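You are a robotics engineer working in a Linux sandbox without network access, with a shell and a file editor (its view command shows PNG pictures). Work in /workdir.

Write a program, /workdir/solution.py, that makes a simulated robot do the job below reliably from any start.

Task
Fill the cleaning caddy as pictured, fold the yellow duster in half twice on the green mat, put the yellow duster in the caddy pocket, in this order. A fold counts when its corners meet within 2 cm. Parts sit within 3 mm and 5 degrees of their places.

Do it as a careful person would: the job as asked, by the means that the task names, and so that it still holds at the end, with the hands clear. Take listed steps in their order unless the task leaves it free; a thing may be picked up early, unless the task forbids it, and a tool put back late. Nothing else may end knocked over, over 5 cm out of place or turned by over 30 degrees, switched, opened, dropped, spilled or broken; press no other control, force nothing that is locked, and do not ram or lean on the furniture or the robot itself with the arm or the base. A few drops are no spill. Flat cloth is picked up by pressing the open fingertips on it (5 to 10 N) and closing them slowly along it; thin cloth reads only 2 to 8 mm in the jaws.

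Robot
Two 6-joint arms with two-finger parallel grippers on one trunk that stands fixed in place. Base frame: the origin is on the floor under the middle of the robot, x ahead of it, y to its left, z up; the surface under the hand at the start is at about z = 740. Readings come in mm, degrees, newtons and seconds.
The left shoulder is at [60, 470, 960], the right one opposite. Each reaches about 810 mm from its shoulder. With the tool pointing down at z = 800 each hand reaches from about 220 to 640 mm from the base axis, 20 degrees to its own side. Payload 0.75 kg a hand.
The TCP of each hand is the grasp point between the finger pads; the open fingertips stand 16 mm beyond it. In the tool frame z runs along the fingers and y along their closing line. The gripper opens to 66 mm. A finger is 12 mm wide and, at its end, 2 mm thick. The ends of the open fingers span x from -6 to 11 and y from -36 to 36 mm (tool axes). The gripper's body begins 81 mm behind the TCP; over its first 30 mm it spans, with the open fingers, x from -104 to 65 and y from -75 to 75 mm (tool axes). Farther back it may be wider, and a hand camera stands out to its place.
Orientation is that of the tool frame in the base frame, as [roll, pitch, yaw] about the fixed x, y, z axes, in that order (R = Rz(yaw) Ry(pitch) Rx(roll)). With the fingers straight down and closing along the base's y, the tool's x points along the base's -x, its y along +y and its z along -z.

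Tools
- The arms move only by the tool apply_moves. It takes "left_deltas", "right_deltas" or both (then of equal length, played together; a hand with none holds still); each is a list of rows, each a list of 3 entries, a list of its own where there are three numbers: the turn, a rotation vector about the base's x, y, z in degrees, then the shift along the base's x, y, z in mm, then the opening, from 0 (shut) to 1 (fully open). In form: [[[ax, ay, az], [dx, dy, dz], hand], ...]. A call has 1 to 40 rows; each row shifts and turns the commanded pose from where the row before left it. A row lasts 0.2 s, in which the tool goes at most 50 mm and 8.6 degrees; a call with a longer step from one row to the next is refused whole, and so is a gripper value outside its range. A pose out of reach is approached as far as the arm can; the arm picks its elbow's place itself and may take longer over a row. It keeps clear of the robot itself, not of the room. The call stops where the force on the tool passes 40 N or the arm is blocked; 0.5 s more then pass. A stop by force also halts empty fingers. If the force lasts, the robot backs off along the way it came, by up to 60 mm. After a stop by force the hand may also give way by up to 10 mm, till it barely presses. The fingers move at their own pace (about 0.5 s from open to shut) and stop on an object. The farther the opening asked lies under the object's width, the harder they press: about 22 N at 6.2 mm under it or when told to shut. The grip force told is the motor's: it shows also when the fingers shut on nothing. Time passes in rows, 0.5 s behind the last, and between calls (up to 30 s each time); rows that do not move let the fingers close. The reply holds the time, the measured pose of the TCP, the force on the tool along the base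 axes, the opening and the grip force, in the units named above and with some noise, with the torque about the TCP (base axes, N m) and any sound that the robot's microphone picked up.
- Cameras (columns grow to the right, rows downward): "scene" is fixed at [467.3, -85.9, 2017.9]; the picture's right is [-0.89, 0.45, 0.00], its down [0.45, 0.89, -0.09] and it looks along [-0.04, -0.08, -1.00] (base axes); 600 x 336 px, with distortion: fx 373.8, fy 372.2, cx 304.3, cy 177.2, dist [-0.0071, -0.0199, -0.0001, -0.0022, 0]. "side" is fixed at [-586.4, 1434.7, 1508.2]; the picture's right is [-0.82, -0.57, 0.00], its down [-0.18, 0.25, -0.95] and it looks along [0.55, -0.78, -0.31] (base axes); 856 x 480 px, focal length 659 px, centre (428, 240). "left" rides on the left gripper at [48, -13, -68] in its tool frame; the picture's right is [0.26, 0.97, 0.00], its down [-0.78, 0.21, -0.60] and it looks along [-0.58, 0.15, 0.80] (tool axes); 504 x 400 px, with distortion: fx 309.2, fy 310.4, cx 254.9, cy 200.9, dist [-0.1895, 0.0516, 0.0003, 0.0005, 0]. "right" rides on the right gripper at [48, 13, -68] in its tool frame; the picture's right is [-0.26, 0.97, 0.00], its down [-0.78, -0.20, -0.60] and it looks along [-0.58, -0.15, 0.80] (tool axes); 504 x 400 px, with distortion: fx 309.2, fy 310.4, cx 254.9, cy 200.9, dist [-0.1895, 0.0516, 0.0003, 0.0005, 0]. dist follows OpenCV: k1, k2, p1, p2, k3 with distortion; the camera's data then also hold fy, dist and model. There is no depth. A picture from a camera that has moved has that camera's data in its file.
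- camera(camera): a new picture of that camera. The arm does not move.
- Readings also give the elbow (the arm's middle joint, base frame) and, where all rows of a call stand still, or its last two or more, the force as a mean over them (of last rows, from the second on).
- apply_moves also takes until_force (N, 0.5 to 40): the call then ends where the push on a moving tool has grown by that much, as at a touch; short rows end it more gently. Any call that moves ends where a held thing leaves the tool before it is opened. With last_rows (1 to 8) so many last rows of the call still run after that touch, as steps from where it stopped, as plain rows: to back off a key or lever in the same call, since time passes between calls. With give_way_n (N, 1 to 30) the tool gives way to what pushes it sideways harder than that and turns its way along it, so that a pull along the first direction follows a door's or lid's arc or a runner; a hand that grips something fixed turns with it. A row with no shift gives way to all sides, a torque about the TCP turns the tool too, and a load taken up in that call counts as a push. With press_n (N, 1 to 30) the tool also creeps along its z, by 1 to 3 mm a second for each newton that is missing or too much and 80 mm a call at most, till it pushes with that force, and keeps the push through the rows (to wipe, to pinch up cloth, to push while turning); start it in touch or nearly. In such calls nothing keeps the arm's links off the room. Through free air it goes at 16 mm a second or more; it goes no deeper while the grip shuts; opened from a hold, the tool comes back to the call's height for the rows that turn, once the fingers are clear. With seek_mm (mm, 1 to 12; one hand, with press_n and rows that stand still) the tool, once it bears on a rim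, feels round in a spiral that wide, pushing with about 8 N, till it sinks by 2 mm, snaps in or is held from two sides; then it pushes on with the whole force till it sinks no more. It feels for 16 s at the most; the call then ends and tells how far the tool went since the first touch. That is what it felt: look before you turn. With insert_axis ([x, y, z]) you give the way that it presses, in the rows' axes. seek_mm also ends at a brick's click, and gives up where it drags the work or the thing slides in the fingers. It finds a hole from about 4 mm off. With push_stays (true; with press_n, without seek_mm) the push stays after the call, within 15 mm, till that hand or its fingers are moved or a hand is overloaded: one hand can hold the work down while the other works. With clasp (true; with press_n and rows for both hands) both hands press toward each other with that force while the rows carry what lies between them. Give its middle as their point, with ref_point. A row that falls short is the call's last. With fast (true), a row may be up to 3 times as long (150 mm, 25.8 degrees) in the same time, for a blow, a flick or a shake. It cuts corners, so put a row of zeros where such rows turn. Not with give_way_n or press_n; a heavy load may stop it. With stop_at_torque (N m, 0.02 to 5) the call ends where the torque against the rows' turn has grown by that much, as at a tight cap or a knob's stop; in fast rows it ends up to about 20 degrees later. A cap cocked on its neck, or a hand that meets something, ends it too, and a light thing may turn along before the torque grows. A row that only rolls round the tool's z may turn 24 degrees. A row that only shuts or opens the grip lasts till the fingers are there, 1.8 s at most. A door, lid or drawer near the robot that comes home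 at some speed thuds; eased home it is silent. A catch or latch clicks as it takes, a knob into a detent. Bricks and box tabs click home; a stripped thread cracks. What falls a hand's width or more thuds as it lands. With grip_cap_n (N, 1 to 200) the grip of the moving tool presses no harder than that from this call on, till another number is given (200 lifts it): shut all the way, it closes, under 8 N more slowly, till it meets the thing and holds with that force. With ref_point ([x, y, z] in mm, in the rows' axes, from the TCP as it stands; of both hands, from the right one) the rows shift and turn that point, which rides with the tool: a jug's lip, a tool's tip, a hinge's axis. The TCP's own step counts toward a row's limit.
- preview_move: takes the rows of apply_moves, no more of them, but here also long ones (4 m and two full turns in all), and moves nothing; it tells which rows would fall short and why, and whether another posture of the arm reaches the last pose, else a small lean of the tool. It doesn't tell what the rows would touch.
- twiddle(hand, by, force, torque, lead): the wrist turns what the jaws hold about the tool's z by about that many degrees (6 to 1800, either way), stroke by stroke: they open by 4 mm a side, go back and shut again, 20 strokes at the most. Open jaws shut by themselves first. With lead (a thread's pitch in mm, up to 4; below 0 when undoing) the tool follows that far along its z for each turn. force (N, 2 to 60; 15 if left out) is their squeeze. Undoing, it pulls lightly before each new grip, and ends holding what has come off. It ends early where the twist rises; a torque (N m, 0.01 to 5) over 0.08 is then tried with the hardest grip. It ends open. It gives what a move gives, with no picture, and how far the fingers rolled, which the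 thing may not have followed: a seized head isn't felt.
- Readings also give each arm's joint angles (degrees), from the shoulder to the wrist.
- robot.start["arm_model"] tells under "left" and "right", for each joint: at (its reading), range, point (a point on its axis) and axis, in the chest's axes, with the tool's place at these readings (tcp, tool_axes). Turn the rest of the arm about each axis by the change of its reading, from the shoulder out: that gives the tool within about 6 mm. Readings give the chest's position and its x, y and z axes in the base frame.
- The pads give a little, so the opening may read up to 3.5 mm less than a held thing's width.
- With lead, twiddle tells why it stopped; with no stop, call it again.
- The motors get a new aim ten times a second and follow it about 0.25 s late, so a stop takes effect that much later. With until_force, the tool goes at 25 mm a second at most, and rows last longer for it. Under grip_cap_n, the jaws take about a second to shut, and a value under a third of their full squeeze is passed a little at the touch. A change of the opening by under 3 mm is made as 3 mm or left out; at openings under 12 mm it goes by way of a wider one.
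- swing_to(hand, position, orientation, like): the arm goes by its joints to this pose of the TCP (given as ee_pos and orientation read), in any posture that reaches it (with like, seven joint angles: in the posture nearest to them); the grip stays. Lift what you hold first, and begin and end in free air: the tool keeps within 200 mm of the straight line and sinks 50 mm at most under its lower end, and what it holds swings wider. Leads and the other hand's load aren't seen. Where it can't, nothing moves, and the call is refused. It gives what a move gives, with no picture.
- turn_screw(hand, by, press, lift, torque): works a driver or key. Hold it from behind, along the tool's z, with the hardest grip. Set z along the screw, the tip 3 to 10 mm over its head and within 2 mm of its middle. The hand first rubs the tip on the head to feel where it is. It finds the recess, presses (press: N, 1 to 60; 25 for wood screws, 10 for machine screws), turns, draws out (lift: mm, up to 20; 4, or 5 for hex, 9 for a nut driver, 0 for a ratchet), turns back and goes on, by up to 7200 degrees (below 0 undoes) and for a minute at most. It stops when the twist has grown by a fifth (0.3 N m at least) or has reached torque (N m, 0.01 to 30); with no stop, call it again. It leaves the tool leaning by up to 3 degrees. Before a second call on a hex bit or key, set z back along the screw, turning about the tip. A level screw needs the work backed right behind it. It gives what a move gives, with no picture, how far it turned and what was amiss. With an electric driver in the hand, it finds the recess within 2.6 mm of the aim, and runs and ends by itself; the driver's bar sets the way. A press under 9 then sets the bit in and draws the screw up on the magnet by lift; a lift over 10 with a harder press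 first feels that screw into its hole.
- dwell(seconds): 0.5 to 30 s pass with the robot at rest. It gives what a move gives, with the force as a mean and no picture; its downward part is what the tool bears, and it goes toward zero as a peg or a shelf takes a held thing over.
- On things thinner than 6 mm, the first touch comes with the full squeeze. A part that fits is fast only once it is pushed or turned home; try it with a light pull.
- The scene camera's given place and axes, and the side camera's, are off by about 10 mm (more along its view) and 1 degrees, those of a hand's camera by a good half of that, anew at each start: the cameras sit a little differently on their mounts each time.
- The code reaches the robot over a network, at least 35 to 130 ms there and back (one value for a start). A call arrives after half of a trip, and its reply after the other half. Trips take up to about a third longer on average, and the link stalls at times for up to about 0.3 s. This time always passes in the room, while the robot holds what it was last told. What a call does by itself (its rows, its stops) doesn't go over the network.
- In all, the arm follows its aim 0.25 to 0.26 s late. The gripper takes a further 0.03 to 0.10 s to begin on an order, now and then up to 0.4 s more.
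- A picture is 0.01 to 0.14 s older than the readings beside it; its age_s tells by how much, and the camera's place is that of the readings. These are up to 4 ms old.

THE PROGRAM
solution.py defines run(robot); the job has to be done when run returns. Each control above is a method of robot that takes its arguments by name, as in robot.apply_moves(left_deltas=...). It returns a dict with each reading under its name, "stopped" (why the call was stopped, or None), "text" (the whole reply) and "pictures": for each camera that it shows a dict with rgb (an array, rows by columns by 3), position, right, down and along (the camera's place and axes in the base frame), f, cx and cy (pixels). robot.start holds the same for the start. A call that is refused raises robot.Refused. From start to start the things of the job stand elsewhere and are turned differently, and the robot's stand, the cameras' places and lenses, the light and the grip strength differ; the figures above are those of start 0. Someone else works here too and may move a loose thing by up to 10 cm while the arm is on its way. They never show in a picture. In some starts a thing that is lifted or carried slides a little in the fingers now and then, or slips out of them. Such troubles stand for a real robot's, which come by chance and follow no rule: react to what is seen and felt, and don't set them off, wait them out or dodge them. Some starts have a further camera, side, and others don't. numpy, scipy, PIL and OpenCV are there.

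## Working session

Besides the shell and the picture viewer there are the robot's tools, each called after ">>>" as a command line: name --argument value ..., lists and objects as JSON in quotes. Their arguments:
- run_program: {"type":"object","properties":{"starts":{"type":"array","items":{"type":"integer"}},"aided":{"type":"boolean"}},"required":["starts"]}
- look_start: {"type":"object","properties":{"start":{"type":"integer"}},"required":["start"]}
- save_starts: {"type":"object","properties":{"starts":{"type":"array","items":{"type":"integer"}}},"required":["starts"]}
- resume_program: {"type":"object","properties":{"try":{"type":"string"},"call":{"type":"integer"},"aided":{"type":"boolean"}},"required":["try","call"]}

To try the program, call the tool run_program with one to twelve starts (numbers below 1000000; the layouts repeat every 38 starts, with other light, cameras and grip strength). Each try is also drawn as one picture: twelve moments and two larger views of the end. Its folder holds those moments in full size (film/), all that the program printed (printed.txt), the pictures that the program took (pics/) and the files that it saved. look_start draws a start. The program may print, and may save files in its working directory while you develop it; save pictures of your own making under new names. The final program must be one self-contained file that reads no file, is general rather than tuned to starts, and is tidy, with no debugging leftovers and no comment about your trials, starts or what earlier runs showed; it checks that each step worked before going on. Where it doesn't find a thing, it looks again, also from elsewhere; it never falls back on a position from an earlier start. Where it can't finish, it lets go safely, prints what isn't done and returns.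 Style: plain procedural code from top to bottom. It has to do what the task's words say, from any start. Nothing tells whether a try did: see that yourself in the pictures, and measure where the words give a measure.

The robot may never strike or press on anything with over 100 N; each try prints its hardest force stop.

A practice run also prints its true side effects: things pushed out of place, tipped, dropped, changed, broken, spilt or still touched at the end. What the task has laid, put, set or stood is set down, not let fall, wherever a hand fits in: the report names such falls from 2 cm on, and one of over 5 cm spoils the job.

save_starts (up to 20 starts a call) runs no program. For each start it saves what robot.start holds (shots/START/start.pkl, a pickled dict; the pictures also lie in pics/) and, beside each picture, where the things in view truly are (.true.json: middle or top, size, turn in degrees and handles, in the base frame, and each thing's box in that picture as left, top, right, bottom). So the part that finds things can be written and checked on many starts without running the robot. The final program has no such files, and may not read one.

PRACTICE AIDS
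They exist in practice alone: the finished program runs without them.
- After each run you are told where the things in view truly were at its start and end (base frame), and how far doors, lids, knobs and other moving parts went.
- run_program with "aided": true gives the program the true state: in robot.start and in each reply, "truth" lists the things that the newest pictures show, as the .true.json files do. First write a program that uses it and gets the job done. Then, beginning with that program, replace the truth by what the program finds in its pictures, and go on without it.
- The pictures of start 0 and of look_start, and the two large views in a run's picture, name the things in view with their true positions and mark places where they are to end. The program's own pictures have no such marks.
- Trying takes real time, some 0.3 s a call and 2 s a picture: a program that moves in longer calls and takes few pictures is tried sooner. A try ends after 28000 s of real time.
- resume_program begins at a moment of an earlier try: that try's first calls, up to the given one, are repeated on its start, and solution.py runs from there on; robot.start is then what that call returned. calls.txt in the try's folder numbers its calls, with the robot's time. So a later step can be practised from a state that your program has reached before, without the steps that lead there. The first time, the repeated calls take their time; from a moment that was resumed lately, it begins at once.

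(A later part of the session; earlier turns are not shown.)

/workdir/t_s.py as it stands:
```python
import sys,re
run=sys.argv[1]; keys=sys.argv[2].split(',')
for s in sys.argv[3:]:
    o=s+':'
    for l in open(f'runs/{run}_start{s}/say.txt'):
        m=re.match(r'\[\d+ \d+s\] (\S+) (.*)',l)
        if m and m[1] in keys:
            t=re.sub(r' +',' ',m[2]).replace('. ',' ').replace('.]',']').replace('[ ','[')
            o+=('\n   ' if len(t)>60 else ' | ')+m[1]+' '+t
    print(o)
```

>>> run_program --starts '[0,2,18,23,26,33,16,5,11,17,28,10]' --aided true

```text
start 0: the program ran to its end; ended at 291 s after 90 calls; force stops 0; side effects: none; picture: runs/034_start0/film.png
truly, at the start (base frame, mm): cleaning caddy middle [496.0, -529.0, 753.0], turned -92.0 degrees; contact spray can middle [306.0, 272.0, 792.0], turned -56.0 degrees; key polish bottle middle [548.0, 134.0, 788.0], turned 142.0 degrees; swab tube middle [579.0, 216.0, 782.0], turned -48.0 degrees; key brush middle [475.0, 73.0, 786.0], turned -59.0 degrees; head cleaner bottle middle [617.0, 140.0, 775.0], turned -5.0 degrees; fader grease pot middle [309.0, 60.0, 763.0], turned -157.0 degrees; dust blower middle [489.0, 254.0, 794.0], turned -165.0 degrees; cleaning cassette box middle [459.0, 160.0, 773.0], turned -109.0 degrees; screen wipes pack middle [415.0, 66.0, 770.0], turned -98.0 degrees; yellow duster middle [414.0, -217.0, 743.0], its own corners [[252.0, -90.0, 743.0], [285.0, -369.0, 744.0], [567.0, -340.0, 743.0], [534.0, -61.0, 743.0]], 100% lying open; green mat top [410.0, -185.0, 742.0], turned -90.0 degrees; caddy pocket top [423.0, -527.0, 746.0], turned -92.0 degrees; modular synth middle [440.0, 705.0, 772.0], turned -90.0 degrees; yellow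 patch plug middle [337.0, 534.0, 745.0], turned -176.0 degrees; yellow patch plug middle [293.0, 534.0, 745.0], turned -177.0 degrees
truly, at the end (base frame, mm): cleaning caddy middle [496.0, -529.0, 753.0], turned -92.0 degrees; contact spray can middle [306.0, 272.0, 792.0], turned -56.0 degrees; key polish bottle middle [548.0, 134.0, 788.0], turned 142.0 degrees; swab tube middle [579.0, 216.0, 782.0], turned -48.0 degrees; key brush middle [475.0, 73.0, 786.0], turned -59.0 degrees; head cleaner bottle middle [617.0, 140.0, 775.0], turned -5.0 degrees; fader grease pot middle [309.0, 60.0, 763.0], turned -157.0 degrees; dust blower middle [489.0, 254.0, 794.0], turned -165.0 degrees; cleaning cassette box middle [459.0, 160.0, 773.0], turned -109.0 degrees; screen wipes pack middle [415.0, 66.0, 770.0], turned -98.0 degrees; yellow duster middle [422.0, -528.0, 751.0], its own corners [[377.0, -454.0, 748.0], [370.0, -455.0, 756.0], [363.0, -458.0, 757.0], [374.0, -474.0, 747.0]], 28% lying open; green mat top [410.0, -185.0, 742.0], turned -90.0 degrees; caddy pocket top [423.0, -527.0, 746.0], turned -92.0 degrees; yellow patch plug middle [293.0, 534.0, 745.0], turned -177.0 degrees; yellow patch plug middle [337.0, 534.0, 745.0], turned -176.0 degrees; modular synth middle [440.0, 705.0, 772.0], turned -90.0 degrees

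start 2: the program ran to its end; ended at 179 s after 50 calls; force stops 0; side effects: none; picture: runs/034_start2/film.png
truly, at the start (base frame, mm): cleaning caddy middle [476.0, -413.0, 753.0], turned 97.0 degrees; contact spray can middle [777.0, 230.0, 792.0], turned 134.0 degrees; key polish bottle middle [531.0, 404.0, 788.0], turned -45.0 degrees; swab tube middle [747.0, 389.0, 782.0], turned 0.0 degrees; key brush middle [536.0, 268.0, 786.0], turned 174.0 degrees; head cleaner bottle middle [593.0, 230.0, 775.0], turned -6.0 degrees; fader grease pot middle [611.0, 324.0, 763.0], turned 71.0 degrees; dust blower middle [357.0, 399.0, 794.0], turned 70.0 degrees; cleaning cassette box middle [460.0, 236.0, 773.0], turned -110.0 degrees; screen wipes pack middle [439.0, 324.0, 770.0], turned 158.0 degrees; yellow duster middle [511.0, -36.0, 743.0], its own corners [[354.0, 98.0, 743.0], [376.0, -182.0, 744.0], [659.0, -165.0, 743.0], [637.0, 115.0, 743.0]], 100% lying open; green mat top [510.0, -35.0, 742.0], turned -90.0 degrees; caddy pocket top [548.0, -403.0, 746.0], turned 97.0 degrees; yellow patch plug middle [393.0, 684.0, 745.0], turned -177.0 degrees; yellow patch plug middle [437.0, 684.0, 745.0], turned -176.0 degrees; yellow patch lead middle [415.0, 587.0, 742.0]
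truly, at the end (base frame, mm): cleaning caddy middle [476.0, -413.0, 753.0], turned 97.0 degrees; contact spray can middle [777.0, 230.0, 792.0], turned 134.0 degrees; key polish bottle middle [531.0, 404.0, 788.0], turned -45.0 degrees; swab tube middle [747.0, 389.0, 782.0], turned 0.0 degrees; key brush middle [536.0, 268.0, 786.0], turned 174.0 degrees; head cleaner bottle middle [593.0, 230.0, 775.0], turned -6.0 degrees; fader grease pot middle [611.0, 324.0, 763.0], turned 71.0 degrees; dust blower middle [357.0, 399.0, 794.0], turned 70.0 degrees; cleaning cassette box middle [460.0, 236.0, 773.0], turned -110.0 degrees; screen wipes pack middle [439.0, 324.0, 770.0], turned 158.0 degrees; yellow duster middle [552.0, -400.0, 752.0], its own corners [[492.0, -341.0, 748.0], [479.0, -349.0, 758.0], [475.0, -351.0, 757.0], [491.0, -360.0, 747.0]], 28% lying open; green mat top [510.0, -35.0, 742.0], turned -90.0 degrees; caddy pocket top [548.0, -403.0, 746.0], turned 97.0 degrees; yellow patch plug middle [393.0, 684.0, 745.0], turned -177.0 degrees; yellow patch lead middle [415.0, 587.0, 742.0]; yellow patch plug middle [437.0, 684.0, 745.0], turned -176.0 degrees

start 18: the program ran to its end; ended at 286 s after 96 calls; force stops 0; side effects: none; picture: runs/034_start18/film.png
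truly, at the start (base frame, mm): cleaning caddy middle [494.0, -403.0, 754.0], turned -173.0 degrees; contact spray can middle [699.0, 208.0, 792.0], turned -84.0 degrees; key polish bottle middle [694.0, 272.0, 788.0], turned -34.0 degrees; swab tube middle [631.0, 362.0, 782.0], turned -159.0 degrees; key brush middle [514.0, 349.0, 786.0], turned -107.0 degrees; head cleaner bottle middle [459.0, 350.0, 775.0], turned -42.0 degrees; fader grease pot middle [371.0, 222.0, 763.0], turned 136.0 degrees; dust blower middle [486.0, 218.0, 794.0], turned -28.0 degrees; cleaning cassette box middle [311.0, 327.0, 773.0], turned -48.0 degrees; screen wipes pack middle [600.0, 292.0, 770.0], turned 99.0 degrees; yellow duster middle [461.0, -36.0, 743.0], its own corners [[304.0, 98.0, 743.0], [326.0, -182.0, 744.0], [609.0, -165.0, 743.0], [587.0, 115.0, 743.0]], 100% lying open; green mat top [460.0, -35.0, 742.0], turned -90.0 degrees; caddy pocket top [485.0, -330.0, 747.0], turned -173.0 degrees; yellow patch plug middle [343.0, 684.0, 745.0], turned -177.0 degrees; yellow patch plug middle [387.0, 684.0, 745.0], turned -176.0 degrees; yellow patch lead middle [365.0, 587.0, 742.0]
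truly, at the end (base frame, mm): cleaning caddy middle [494.0, -403.0, 754.0], turned -173.0 degrees; contact spray can middle [699.0, 208.0, 792.0], turned -84.0 degrees; key polish bottle middle [694.0, 272.0, 788.0], turned -34.0 degrees; swab tube middle [631.0, 362.0, 782.0], turned -159.0 degrees; key brush middle [514.0, 349.0, 786.0], turned -107.0 degrees; head cleaner bottle middle [459.0, 350.0, 775.0], turned -42.0 degrees; fader grease pot middle [371.0, 222.0, 763.0], turned 136.0 degrees; dust blower middle [486.0, 218.0, 794.0], turned -28.0 degrees; cleaning cassette box middle [311.0, 327.0, 773.0], turned -48.0 degrees; screen wipes pack middle [600.0, 292.0, 770.0], turned 99.0 degrees; yellow duster middle [496.0, -328.0, 757.0], its own corners [[463.0, -251.0, 750.0], [422.0, -270.0, 751.0], [421.0, -281.0, 750.0], [437.0, -290.0, 748.0]], 28% lying open; green mat top [460.0, -35.0, 742.0], turned -90.0 degrees; caddy pocket top [485.0, -330.0, 747.0], turned -173.0 degrees; yellow patch plug middle [343.0, 684.0, 745.0], turned -177.0 degrees; yellow patch lead middle [365.0, 587.0, 742.0]; yellow patch plug middle [387.0, 684.0, 745.0], turned -176.0 degrees

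start 23: the program ran to its end; ended at 141 s after 58 calls; force stops 0; side effects: care spray is still touched; care cloth is still touched; picture: runs/034_start23/film.png
truly, at the start (base frame, mm): cleaning caddy middle [444.0, -398.0, 753.0], turned -88.0 degrees; contact spray can middle [428.0, 225.0, 792.0], turned -55.0 degrees; key polish bottle middle [324.0, 210.0, 788.0], turned 58.0 degrees; swab tube middle [487.0, 259.0, 782.0], turned 95.0 degrees; key brush middle [703.0, 208.0, 786.0], turned 179.0 degrees; head cleaner bottle middle [582.0, 425.0, 775.0], turned -60.0 degrees; fader grease pot middle [584.0, 343.0, 763.0], turned -160.0 degrees; dust blower middle [584.0, 219.0, 794.0], turned -102.0 degrees; cleaning cassette box middle [376.0, 317.0, 773.0], turned -55.0 degrees; screen wipes pack middle [255.0, 311.0, 770.0], turned -109.0 degrees; yellow duster middle [406.0, -12.0, 743.0], its own corners [[254.0, 127.0, 743.0], [266.0, -154.0, 744.0], [550.0, -146.0, 743.0], [537.0, 135.0, 743.0]], 100% lying open; green mat top [410.0, -35.0, 742.0], turned -90.0 degrees; caddy pocket top [371.0, -401.0, 746.0], turned -88.0 degrees
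truly, at the end (base frame, mm): cleaning caddy middle [444.0, -398.0, 753.0], turned -88.0 degrees; contact spray can middle [397.0, 165.0, 760.0], turned 1.0 degrees; key polish bottle middle [324.0, 210.0, 788.0], turned 58.0 degrees; swab tube middle [487.0, 259.0, 782.0], turned 95.0 degrees; key brush middle [703.0, 208.0, 786.0], turned 179.0 degrees; head cleaner bottle middle [582.0, 425.0, 775.0], turned -60.0 degrees; fader grease pot middle [584.0, 343.0, 763.0], turned -160.0 degrees; dust blower middle [584.0, 219.0, 794.0], turned -102.0 degrees; cleaning cassette box middle [376.0, 317.0, 773.0], turned -55.0 degrees; screen wipes pack middle [255.0, 311.0, 770.0], turned -109.0 degrees; yellow duster middle [408.0, -14.0, 743.0], its own corners [[261.0, 123.0, 743.0], [286.0, -158.0, 744.0], [535.0, -152.0, 743.0], [533.0, 130.0, 743.0]], 97% lying open; green mat top [410.0, -35.0, 742.0], turned -90.0 degrees; caddy pocket top [371.0, -401.0, 746.0], turned -88.0 degrees; caddy leaflet middle [694.0, -47.0, 873.0], turned -91.0 degrees; orange patch lead middle [405.0, 512.0, 742.0]; purple patch lead middle [495.0, 512.0, 742.0]
e, -15)
    ~~~~~^^^^^^^^^^^^^^^^^^^^^^^^^^^^^^^^^^^^^^^^^^^^^^^^^^^^^^^^^^^^^^^^^^^^^^^^^^^^
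  File "solution.py", line 1836, in halve
    check_pinch(bot, hand, layers[hand])
    ~~~~~~~~~~~^^^^^^^^^^^^^^^^^^^^^^^^^
  File "solution.py", line 1804, in check_pinch
    raise Trouble(f'the {hand} hand has not got hold of the duster')
<run_path>.Trouble: the left hand has not got hold of the duster

start 26: the program ran to its end; ended at 284 s after 90 calls; force stops 0; side effects: none; picture: runs/034_start26/film.png
truly, at the start (base frame, mm): cleaning caddy middle [447.0, -435.0, 754.0], turned -14.0 degrees; contact spray can middle [479.0, 185.0, 792.0], turned -93.0 degrees; key polish bottle middle [625.0, 175.0, 788.0], turned -66.0 degrees; swab tube middle [284.0, 190.0, 782.0], turned -54.0 degrees; key brush middle [468.0, 290.0, 786.0], turned -52.0 degrees; head cleaner bottle middle [682.0, 268.0, 775.0], turned -102.0 degrees; fader grease pot middle [555.0, 213.0, 763.0], turned -162.0 degrees; dust blower middle [404.0, 176.0, 794.0], turned 80.0 degrees; cleaning cassette box middle [421.0, 279.0, 773.0], turned -97.0 degrees; screen wipes pack middle [621.0, 293.0, 770.0], turned 95.0 degrees; yellow duster middle [464.0, -70.0, 743.0], its own corners [[300.0, 55.0, 743.0], [337.0, -224.0, 744.0], [619.0, -191.0, 743.0], [582.0, 88.0, 743.0]], 100% lying open; green mat top [460.0, -85.0, 742.0], turned -90.0 degrees; caddy pocket top [430.0, -507.0, 747.0], turned -14.0 degrees; caddy leaflet middle [744.0, -85.0, 873.0], turned -90.0 degrees
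truly, at the end (base frame, mm): cleaning caddy middle [447.0, -435.0, 754.0], turned -14.0 degrees; contact spray can middle [463.0, 163.0, 758.0], turned -24.0 degrees; key polish bottle middle [625.0, 175.0, 788.0], turned -66.0 degrees; swab tube middle [284.0, 190.0, 782.0], turned -54.0 degrees; key brush middle [468.0, 290.0, 786.0], turned -52.0 degrees; head cleaner bottle middle [682.0, 268.0, 775.0], turned -102.0 degrees; fader grease pot middle [555.0, 213.0, 763.0], turned -162.0 degrees; dust blower middle [404.0, 176.0, 794.0], turned 80.0 degrees; cleaning cassette box middle [421.0, 279.0, 773.0], turned -97.0 degrees; screen wipes pack middle [621.0, 293.0, 770.0], turned 95.0 degrees; yellow duster middle [437.0, -501.0, 751.0], its own corners [[397.0, -427.0, 751.0], [386.0, -426.0, 773.0], [382.0, -428.0, 763.0], [394.0, -440.0, 748.0]], 28% lying open; green mat top [460.0, -85.0, 742.0], turned -90.0 degrees; caddy pocket top [430.0, -507.0, 747.0], turned -14.0 degrees; yellow patch plug middle [343.0, 634.0, 745.0], turned -177.0 degrees; yellow patch plug middle [387.0, 634.0, 745.0], turned -176.0 degrees; yellow patch lead middle [365.0, 537.0, 742.0]

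start 33: the program ran to its end; ended at 179 s after 54 calls; force stops 0; side effects: none; picture: runs/034_start33/film.png
truly, at the start (base frame, mm): cleaning caddy middle [515.0, -527.0, 753.0], turned 80.0 degrees; contact spray can middle [741.0, 209.0, 792.0], turned -140.0 degrees; key polish bottle middle [474.0, 91.0, 788.0], turned -123.0 degrees; swab tube middle [673.0, 172.0, 782.0], turned 92.0 degrees; key brush middle [567.0, 203.0, 786.0], turned 17.0 degrees; head cleaner bottle middle [380.0, 232.0, 775.0], turned 105.0 degrees; fader grease pot middle [749.0, 330.0, 763.0], turned 89.0 degrees; dust blower middle [374.0, 106.0, 794.0], turned -36.0 degrees; cleaning cassette box middle [488.0, 186.0, 773.0], turned -57.0 degrees; screen wipes pack middle [655.0, 98.0, 770.0], turned -92.0 degrees; yellow duster middle [515.0, -152.0, 743.0], its own corners [[358.0, -18.0, 743.0], [380.0, -298.0, 744.0], [663.0, -281.0, 743.0], [641.0, -1.0, 743.0]], 100% lying open; green mat top [510.0, -135.0, 742.0], turned -90.0 degrees; caddy pocket top [588.0, -539.0, 746.0], turned 80.0 degrees; yellow patch plug middle [393.0, 584.0, 745.0], turned -177.0 degrees; yellow patch plug middle [437.0, 584.0, 745.0], turned -176.0 degrees; modular synth middle [540.0, 755.0, 772.0], turned -90.0 degrees
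truly, at the end (base frame, mm): cleaning caddy middle [515.0, -527.0, 753.0], turned 80.0 degrees; contact spray can middle [741.0, 209.0, 792.0], turned -140.0 degrees; key polish bottle middle [474.0, 105.0, 788.0], turned -128.0 degrees; swab tube middle [673.0, 172.0, 782.0], turned 92.0 degrees; key brush middle [567.0, 203.0, 786.0], turned 17.0 degrees; head cleaner bottle middle [380.0, 232.0, 775.0], turned 105.0 degrees; fader grease pot middle [749.0, 330.0, 763.0], turned 89.0 degrees; dust blower middle [374.0, 106.0, 794.0], turned -36.0 degrees; cleaning cassette box middle [488.0, 186.0, 773.0], turned -57.0 degrees; screen wipes pack middle [655.0, 98.0, 770.0], turned -92.0 degrees; yellow duster middle [594.0, -534.0, 751.0], its own corners [[549.0, -463.0, 748.0], [534.0, -462.0, 752.0], [533.0, -463.0, 751.0], [539.0, -471.0, 747.0]], 28% lying open; green mat top [510.0, -135.0, 742.0], turned -90.0 degrees; caddy pocket top [588.0, -539.0, 746.0], turned 80.0 degrees; yellow patch plug middle [393.0, 584.0, 745.0], turned -177.0 degrees; yellow patch plug middle [437.0, 584.0, 745.0], turned -176.0 degrees; yellow patch lead middle [415.0, 487.0, 742.0]

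start 16: the program ran to its end; ended at 177 s after 62 calls; force stops 0; side effects: none; picture: runs/034_start16/film.png
truly, at the start (base frame, mm): cleaning caddy middle [643.0, -500.0, 753.0], turned 93.0 degrees; contact spray can middle [596.0, 102.0, 792.0], turned -62.0 degrees; key polish bottle middle [652.0, 298.0, 788.0], turned 128.0 degrees; swab tube middle [688.0, 204.0, 782.0], turned -22.0 degrees; key brush middle [485.0, 140.0, 786.0], turned -177.0 degrees; head cleaner bottle middle [680.0, 138.0, 775.0], turned 133.0 degrees; fader grease pot middle [395.0, 326.0, 763.0], turned 31.0 degrees; dust blower middle [574.0, 210.0, 794.0], turned -172.0 degrees; cleaning cassette box middle [422.0, 219.0, 773.0], turned -88.0 degrees; screen wipes pack middle [417.0, 117.0, 770.0], turned 65.0 degrees; yellow duster middle [511.0, -136.0, 743.0], its own corners [[354.0, -2.0, 743.0], [376.0, -282.0, 744.0], [659.0, -265.0, 743.0], [637.0, 15.0, 743.0]], 100% lying open; green mat top [510.0, -135.0, 742.0], turned -90.0 degrees; caddy pocket top [716.0, -496.0, 746.0], turned 93.0 degrees; yellow patch plug middle [393.0, 584.0, 745.0], turned -177.0 degrees; yellow patch plug middle [437.0, 584.0, 745.0], turned -176.0 degrees; modular synth middle [540.0, 755.0, 772.0], turned -90.0 degrees
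truly, at the end (base frame, mm): cleaning caddy middle [643.0, -500.0, 753.0], turned 93.0 degrees; contact spray can middle [596.0, 102.0, 792.0], turned -61.0 degrees; key polish bottle middle [652.0, 298.0, 788.0], turned 128.0 degrees; swab tube middle [688.0, 204.0, 782.0], turned -22.0 degrees; key brush middle [485.0, 140.0, 786.0], turned -177.0 degrees; head cleaner bottle middle [680.0, 138.0, 775.0], turned 133.0 degrees; fader grease pot middle [395.0, 326.0, 763.0], turned 31.0 degrees; dust blower middle [574.0, 210.0, 794.0], turned -172.0 degrees; cleaning cassette box middle [422.0, 219.0, 773.0], turned -88.0 degrees; screen wipes pack middle [417.0, 117.0, 770.0], turned 65.0 degrees; yellow duster middle [431.0, -87.0, 744.0], its own corners [[400.0, 72.0, 742.0], [327.0, -199.0, 746.0], [327.0, -199.0, 743.0], [419.0, 67.0, 743.0]], 53% lying open; green mat top [510.0, -135.0, 742.0], turned -90.0 degrees; caddy pocket top [716.0, -496.0, 746.0], turned 93.0 degrees; caddy leaflet middle [789.0, -143.0, 873.0], turned -89.0 degrees; orange patch lead middle [505.0, 412.0, 742.0]; purple patch lead middle [595.0, 412.0, 742.0]
^^^^^^^^^^^^^^^^^^^^^^^^^^^^^^^^^^^^^^^^^^^^^^^^^^^^^^^^^^^^^^^^^^^
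  File "solution.py", line 260, in follow
    play(bot, {hand: aims_for(hand, bot[hand], paths[hand]) for hand in paths}, grips)
    ~~~~^^^^^^^^^^^^^^^^^^^^^^^^^^^^^^^^^^^^^^^^^^^^^^^^^^^^^^^^^^^^^^^^^^^^^^^^^^^^^^
  File "solution.py", line 255, in play
    raise Trouble(reason)
<run_path>.Trouble: an arm fell short of its goal

start 5: the program ran to its end; ended at 295 s after 93 calls; force stops 0; side effects: none; picture: runs/034_start5/film.png
truly, at the start (base frame, mm): cleaning caddy middle [557.0, -436.0, 753.0], turned 106.0 degrees; contact spray can middle [420.0, 198.0, 792.0], turned -100.0 degrees; key polish bottle middle [664.0, 300.0, 788.0], turned -170.0 degrees; swab tube middle [479.0, 371.0, 782.0], turned -168.0 degrees; key brush middle [462.0, 289.0, 786.0], turned 35.0 degrees; head cleaner bottle middle [560.0, 368.0, 775.0], turned 59.0 degrees; fader grease pot middle [559.0, 217.0, 763.0], turned 11.0 degrees; dust blower middle [349.0, 382.0, 794.0], turned 43.0 degrees; cleaning cassette box middle [419.0, 324.0, 773.0], turned -88.0 degrees; screen wipes pack middle [295.0, 180.0, 771.0], turned 116.0 degrees; yellow duster middle [448.0, -49.0, 743.0], its own corners [[299.0, 94.0, 743.0], [305.0, -187.0, 744.0], [588.0, -187.0, 743.0], [583.0, 94.0, 743.0]], 100% lying open; green mat top [460.0, -35.0, 742.0], turned -90.0 degrees; caddy pocket top [628.0, -416.0, 746.0], turned 106.0 degrees; caddy leaflet middle [744.0, -35.0, 873.0], turned -90.0 degrees
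truly, at the end (base frame, mm): cleaning caddy middle [557.0, -436.0, 753.0], turned 106.0 degrees; contact spray can middle [420.0, 198.0, 792.0], turned -100.0 degrees; key polish bottle middle [664.0, 300.0, 788.0], turned -170.0 degrees; swab tube middle [479.0, 371.0, 782.0], turned -168.0 degrees; key brush middle [462.0, 289.0, 786.0], turned 35.0 degrees; head cleaner bottle middle [560.0, 368.0, 775.0], turned 59.0 degrees; fader grease pot middle [559.0, 217.0, 763.0], turned 11.0 degrees; dust blower middle [349.0, 382.0, 794.0], turned 43.0 degrees; cleaning cassette box middle [419.0, 324.0, 773.0], turned -88.0 degrees; screen wipes pack middle [295.0, 180.0, 771.0], turned 116.0 degrees; yellow duster middle [629.0, -416.0, 752.0], its own corners [[560.0, -365.0, 747.0], [553.0, -378.0, 768.0], [548.0, -379.0, 760.0], [558.0, -382.0, 747.0]], 26% lying open; green mat top [460.0, -35.0, 742.0], turned -90.0 degrees; caddy pocket top [628.0, -416.0, 746.0], turned 106.0 degrees; yellow patch lead middle [365.0, 587.0, 742.0]; orange patch plug middle [433.0, 609.0, 745.0], turned -177.0 degrees; orange patch plug middle [477.0, 609.0, 745.0], turned -176.0 degrees

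start 11: the program ran to its end; ended at 284 s after 90 calls; force stops 0; side effects: none; picture: runs/034_start11/film.png
truly, at the start (base frame, mm): cleaning caddy middle [438.0, -427.0, 753.0], turned -3.0 degrees; contact spray can middle [575.0, 387.0, 792.0], turned -101.0 degrees; key polish bottle middle [476.0, 287.0, 788.0], turned 110.0 degrees; swab tube middle [619.0, 216.0, 782.0], turned -145.0 degrees; key brush middle [560.0, 328.0, 786.0], turned -116.0 degrees; head cleaner bottle middle [396.0, 212.0, 775.0], turned -54.0 degrees; fader grease pot middle [283.0, 360.0, 763.0], turned -173.0 degrees; dust blower middle [697.0, 273.0, 794.0], turned -20.0 degrees; cleaning cassette box middle [365.0, 361.0, 773.0], turned -58.0 degrees; screen wipes pack middle [332.0, 230.0, 770.0], turned 103.0 degrees; yellow duster middle [458.0, -14.0, 743.0], its own corners [[292.0, 108.0, 743.0], [334.0, -170.0, 744.0], [615.0, -132.0, 743.0], [573.0, 146.0, 743.0]], 100% lying open; green mat top [460.0, -35.0, 742.0], turned -90.0 degrees; caddy pocket top [434.0, -500.0, 746.0], turned -3.0 degrees
truly, at the end (base frame, mm): cleaning caddy middle [438.0, -427.0, 753.0], turned -3.0 degrees; contact spray can middle [575.0, 387.0, 792.0], turned -101.0 degrees; key polish bottle middle [476.0, 287.0, 788.0], turned 110.0 degrees; swab tube middle [619.0, 216.0, 782.0], turned -145.0 degrees; key brush middle [560.0, 328.0, 786.0], turned -116.0 degrees; head cleaner bottle middle [396.0, 212.0, 775.0], turned -54.0 degrees; fader grease pot middle [283.0, 360.0, 763.0], turned -173.0 degrees; dust blower middle [697.0, 273.0, 794.0], turned -20.0 degrees; cleaning cassette box middle [365.0, 361.0, 773.0], turned -58.0 degrees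; screen wipes pack middle [332.0, 230.0, 770.0], turned 103.0 degrees; yellow duster middle [442.0, -493.0, 750.0], its own corners [[389.0, -431.0, 747.0], [374.0, -427.0, 751.0], [374.0, -428.0, 748.0], [381.0, -435.0, 747.0]], 28% lying open; green mat top [460.0, -35.0, 742.0], turned -90.0 degrees; caddy pocket top [434.0, -500.0, 746.0], turned -3.0 degrees; yellow patch plug middle [343.0, 684.0, 745.0], turned -177.0 degrees; yellow patch lead middle [365.0, 587.0, 742.0]; yellow patch plug middle [387.0, 684.0, 745.0], turned -176.0 degrees

start 17: the program ran to its end; ended at 144 s after 56 calls; force stops 0; side effects: care brush is still touched; care cloth is still touched; picture: runs/034_start17/film.png
truly, at the start (base frame, mm): cleaning caddy middle [438.0, -427.0, 753.0], turned 7.0 degrees; contact spray can middle [656.0, 348.0, 792.0], turned 58.0 degrees; key polish bottle middle [410.0, 385.0, 788.0], turned 69.0 degrees; swab tube middle [553.0, 376.0, 782.0], turned -118.0 degrees; key brush middle [518.0, 192.0, 786.0], turned 19.0 degrees; head cleaner bottle middle [359.0, 232.0, 775.0], turned -63.0 degrees; fader grease pot middle [408.0, 293.0, 763.0], turned 21.0 degrees; dust blower middle [488.0, 253.0, 794.0], turned 178.0 degrees; cleaning cassette box middle [484.0, 366.0, 773.0], turned -96.0 degrees; screen wipes pack middle [717.0, 239.0, 770.0], turned -22.0 degrees; yellow duster middle [520.0, -28.0, 743.0], its own corners [[355.0, 96.0, 743.0], [395.0, -183.0, 744.0], [676.0, -147.0, 743.0], [636.0, 131.0, 743.0]], 100% lying open; green mat top [510.0, -35.0, 742.0], turned -90.0 degrees; caddy pocket top [447.0, -500.0, 746.0], turned 7.0 degrees
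truly, at the end (base frame, mm): cleaning caddy middle [438.0, -427.0, 753.0], turned 7.0 degrees; contact spray can middle [656.0, 348.0, 792.0], turned 58.0 degrees; key polish bottle middle [410.0, 385.0, 788.0], turned 69.0 degrees; swab tube middle [553.0, 376.0, 782.0], turned -118.0 degrees; key brush middle [500.0, 133.0, 759.0], turned 25.0 degrees; head cleaner bottle middle [359.0, 232.0, 775.0], turned -63.0 degrees; fader grease pot middle [408.0, 293.0, 763.0], turned 21.0 degrees; dust blower middle [488.0, 253.0, 794.0], turned 178.0 degrees; cleaning cassette box middle [484.0, 366.0, 773.0], turned -96.0 degrees; screen wipes pack middle [717.0, 239.0, 770.0], turned -22.0 degrees; yellow duster middle [521.0, -30.0, 743.0], its own corners [[367.0, 94.0, 743.0], [414.0, -184.0, 744.0], [661.0, -153.0, 743.0], [628.0, 126.0, 743.0]], 94% lying open; green mat top [510.0, -35.0, 742.0], turned -90.0 degrees; caddy pocket top [447.0, -500.0, 746.0], turned 7.0 degrees; caddy leaflet middle [788.0, -32.0, 873.0], turned -90.0 degrees; orange patch lead middle [505.0, 512.0, 742.0]; purple patch lead middle [595.0, 512.0, 742.0]
e, -15)
    ~~~~~^^^^^^^^^^^^^^^^^^^^^^^^^^^^^^^^^^^^^^^^^^^^^^^^^^^^^^^^^^^^^^^^^^^^^^^^^^^^
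  File "solution.py", line 1836, in halve
    check_pinch(bot, hand, layers[hand])
    ~~~~~~~~~~~^^^^^^^^^^^^^^^^^^^^^^^^^
  File "solution.py", line 1804, in check_pinch
    raise Trouble(f'the {hand} hand has not got hold of the duster')
<run_path>.Trouble: the left hand has not got hold of the duster

start 28: the program ran to its end; ended at 297 s after 91 calls; force stops 0; side effects: none; picture: runs/034_start28/film.png
truly, at the start (base frame, mm): cleaning caddy middle [490.0, -366.0, 753.0], turned 2.0 degrees; contact spray can middle [555.0, 246.0, 792.0], turned 83.0 degrees; key polish bottle middle [480.0, 340.0, 788.0], turned -82.0 degrees; swab tube middle [410.0, 280.0, 782.0], turned -178.0 degrees; key brush middle [463.0, 444.0, 786.0], turned 178.0 degrees; head cleaner bottle middle [553.0, 327.0, 775.0], turned 62.0 degrees; fader grease pot middle [717.0, 328.0, 763.0], turned -17.0 degrees; dust blower middle [301.0, 338.0, 794.0], turned -21.0 degrees; cleaning cassette box middle [421.0, 370.0, 773.0], turned -91.0 degrees; screen wipes pack middle [546.0, 400.0, 770.0], turned 59.0 degrees; yellow duster middle [461.0, 14.0, 743.0], its own corners [[304.0, 148.0, 743.0], [326.0, -132.0, 744.0], [609.0, -115.0, 743.0], [587.0, 165.0, 743.0]], 100% lying open; green mat top [460.0, 15.0, 742.0], turned -90.0 degrees; caddy pocket top [492.0, -439.0, 746.0], turned 2.0 degrees; caddy leaflet middle [744.0, 25.0, 873.0], turned -89.0 degrees
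truly, at the end (base frame, mm): cleaning caddy middle [490.0, -366.0, 753.0], turned 2.0 degrees; contact spray can middle [555.0, 246.0, 792.0], turned 83.0 degrees; key polish bottle middle [480.0, 340.0, 788.0], turned -82.0 degrees; swab tube middle [410.0, 280.0, 782.0], turned -178.0 degrees; key brush middle [463.0, 444.0, 786.0], turned 178.0 degrees; head cleaner bottle middle [553.0, 327.0, 775.0], turned 62.0 degrees; fader grease pot middle [717.0, 328.0, 763.0], turned -17.0 degrees; dust blower middle [301.0, 338.0, 794.0], turned -21.0 degrees; cleaning cassette box middle [421.0, 370.0, 773.0], turned -91.0 degrees; screen wipes pack middle [546.0, 400.0, 770.0], turned 59.0 degrees; yellow duster middle [499.0, -434.0, 750.0], its own corners [[443.0, -377.0, 747.0], [428.0, -372.0, 748.0], [423.0, -375.0, 747.0], [431.0, -388.0, 750.0]], 28% lying open; green mat top [460.0, 15.0, 742.0], turned -90.0 degrees; caddy pocket top [492.0, -439.0, 746.0], turned 2.0 degrees; yellow patch lead middle [365.0, 637.0, 742.0]; yellow patch plug middle [343.0, 734.0, 745.0], turned -177.0 degrees; orange patch plug middle [433.0, 659.0, 745.0], turned -177.0 degrees

start 10: the program ran to its end; ended at 292 s after 89 calls; force stops 0; side effects: none; picture: runs/034_start10/film.png
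truly, at the start (base frame, mm): cleaning caddy middle [443.0, -311.0, 753.0], turned -96.0 degrees; contact spray can middle [368.0, 250.0, 792.0], turned 6.0 degrees; key polish bottle middle [639.0, 492.0, 788.0], turned -37.0 degrees; swab tube middle [292.0, 253.0, 782.0], turned 145.0 degrees; key brush middle [758.0, 355.0, 786.0], turned -107.0 degrees; head cleaner bottle middle [435.0, 260.0, 775.0], turned 7.0 degrees; fader grease pot middle [651.0, 317.0, 763.0], turned -16.0 degrees; dust blower middle [539.0, 456.0, 794.0], turned 82.0 degrees; cleaning cassette box middle [513.0, 307.0, 773.0], turned -86.0 degrees; screen wipes pack middle [394.0, 375.0, 770.0], turned -65.0 degrees; yellow duster middle [479.0, 5.0, 743.0], its own corners [[324.0, 141.0, 743.0], [342.0, -139.0, 744.0], [625.0, -126.0, 743.0], [607.0, 154.0, 743.0]], 100% lying open; green mat top [460.0, 15.0, 742.0], turned -90.0 degrees; caddy pocket top [370.0, -304.0, 746.0], turned -96.0 degrees
truly, at the end (base frame, mm): cleaning caddy middle [443.0, -311.0, 753.0], turned -96.0 degrees; contact spray can middle [368.0, 250.0, 792.0], turned 6.0 degrees; key polish bottle middle [639.0, 492.0, 788.0], turned -37.0 degrees; swab tube middle [292.0, 253.0, 782.0], turned 145.0 degrees; key brush middle [758.0, 355.0, 786.0], turned -107.0 degrees; head cleaner bottle middle [435.0, 260.0, 775.0], turned 7.0 degrees; fader grease pot middle [651.0, 317.0, 763.0], turned -16.0 degrees; dust blower middle [539.0, 456.0, 794.0], turned 82.0 degrees; cleaning cassette box middle [513.0, 307.0, 773.0], turned -86.0 degrees; screen wipes pack middle [394.0, 375.0, 770.0], turned -65.0 degrees; yellow duster middle [372.0, -302.0, 755.0], its own corners [[381.0, -211.0, 748.0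], [313.0, -231.0, 752.0], [308.0, -233.0, 753.0], [325.0, -247.0, 747.0]], 29% lying open; green mat top [460.0, 15.0, 742.0], turned -90.0 degrees; caddy pocket top [370.0, -304.0, 746.0], turned -96.0 degrees; yellow patch lead middle [365.0, 637.0, 742.0]; yellow patch plug middle [387.0, 734.0, 745.0], turned -176.0 degrees; orange patch plug middle [433.0, 659.0, 745.0], turned -177.0 degrees
```

```bash
cd /workdir && python3 t_s.py 034 cfg,gaps,R1,R2,under,R3,in,stray,plan3 0 2 18 23 26 33 16 5 11 17 28 10; grep -c "pinch stopped" runs/034_*/say.txt | tr '\n' ' ' | sed 's/runs.034_start//g; s/.say.txt//g'
```

```text
0: | cfg [30] [46, 0] | stray 33 | gaps 4.9 4.2 | R1 [14 -1] [0 -1] | stray 0 | gaps 6.8 4.6 | R2 [3 0 -7 -3] [6 0 0 -8] max 15 | plan3 [133 15 0 0] | stray 9 | gaps 3.4 | under 0.10 [77 87 79 71] | R3 [-4 0 3 -16] [-6 0 7 11] max 22 | in [80 83]
2: | cfg [37] [46, 11] | stray 18 | gaps 2.0 2.2 | R1 [9 -3] [2 -3] | stray 0 | gaps 4.8 8.6 | R2 [12 0 -1 5] [14 0 0 0] max 19 | plan3 [142 25 0 0] | stray 0 | gaps 4.2 | under 0.08 [80 84 80 72] | R3 [-4 0 1 -16] [-15 0 4 -1] max 22 | in [85 82]
18: | cfg [30] [54, 5] | stray 0 | gaps 4.5 2.4 | R1 [7 -4] [4 -3] | stray 0 | gaps 3.5 2.1 | R2 [7 0 -7 0] [8 0 -1 -4] max 17 | plan3 [142 25 0 0] | stray 0 | gaps 4.5 | under 0.96 [2 81 79 74] | R3 [-15 0 -7 -25] [-43 0 8 3] max 52 | in [97 85]
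23: | cfg [37] [46, 0] | stray 0 | gaps 30.8 2.3
26: | cfg [30] [46, 11] | stray 0 | gaps 1.7 2.1 | R1 [7 -4] [1 -4] | stray 0 | gaps 2.9 2.0 | R2 [6 0 -5 1] [7 0 1 -3] max 13 | plan3 [121 25 0 0] | stray 0 | gaps 4.5 | under 0.10 [79 106 78 73] | R3 [-8 0 1 -16] [-7 0 4 4] max 30 | in [77 75]
33: | cfg [37] [54, 5] | stray 29 | gaps 3.9 4.9 | R1 [10 -4] [1 -2] | stray 47 | gaps 4.4 2.2 | R2 [8 0 -5 2] [9 0 4 -1] max 14 | plan3 [125 25 0 0] | stray 42 | gaps 4.4 | under 0.02 [79 89 80 73] | R3 [-11 0 0 -10] [-10 0 1 3] max 16 | in [79 81]
16: | cfg [30] [46, 0] | stray 54 | gaps 3.6 2.8
5: | cfg [37] [46, 11] | stray 0 | gaps 4.8 2.2 | R1 [8 -3] [1 -2] | stray 0 | gaps 4.3 8.4 | R2 [10 0 -1 1] [15 0 -1 2] max 19 | plan3 [151 25 0 0] | stray 0 | gaps 5.0 | under 0.04 [81 102 77 73] | R3 [4 0 3 -6] [-14 0 4 -1] max 26 | in [91 80]
11: | cfg [30] [54, 5] | stray 0 | gaps 1.7 2.0 | R1 [6 -4] [1 -4] | stray 0 | gaps 3.1 2.0 | R2 [6 0 -6 2] [1 0 2 -4] max 12 | plan3 [132 25 0 0] | stray 0 | gaps 4.1 | under 0.04 [80 96 81 77] | R3 [-13 0 -1 -11] [-8 0 1 1] max 16 | in [78 80]
17: | cfg [37] [46, 0] | stray 0 | gaps 22.2 2.3
28: | cfg [30] [46, 11] | stray 0 | gaps 3.4 4.1 | R1 [6 -3] [-2 -3] | stray 0 | gaps 6.1 2.0 | R2 [8 0 -7 -2] [1 0 1 -11] max 16 | plan3 [138 25 0 0] | stray 0 | gaps 4.1 | under 0.22 [80 89 81 79] | R3 [-14 0 1 -14] [-7 0 6 9] max 20 | in [76 77]
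10: | cfg [37] [54, 5] | stray 0 | gaps 2.0 2.3 | R1 [9 -3] [1 -3] | stray 0 | gaps 4.7 7.9 | R2 [11 0 -5 1] [10 0 -4 -7] max 21 | plan3 [128 25 0 0] | stray 0 | gaps 3.6 | under 0.14 [85 87 79 73] | R3 [-35 0 2 -20] [-62 0 5 3] max 76 | in [89 91]
0:0 10:0 11:0 16:0 17:0 18:0 2:0 23:0 26:0 28:0 33:1 5:1 
```

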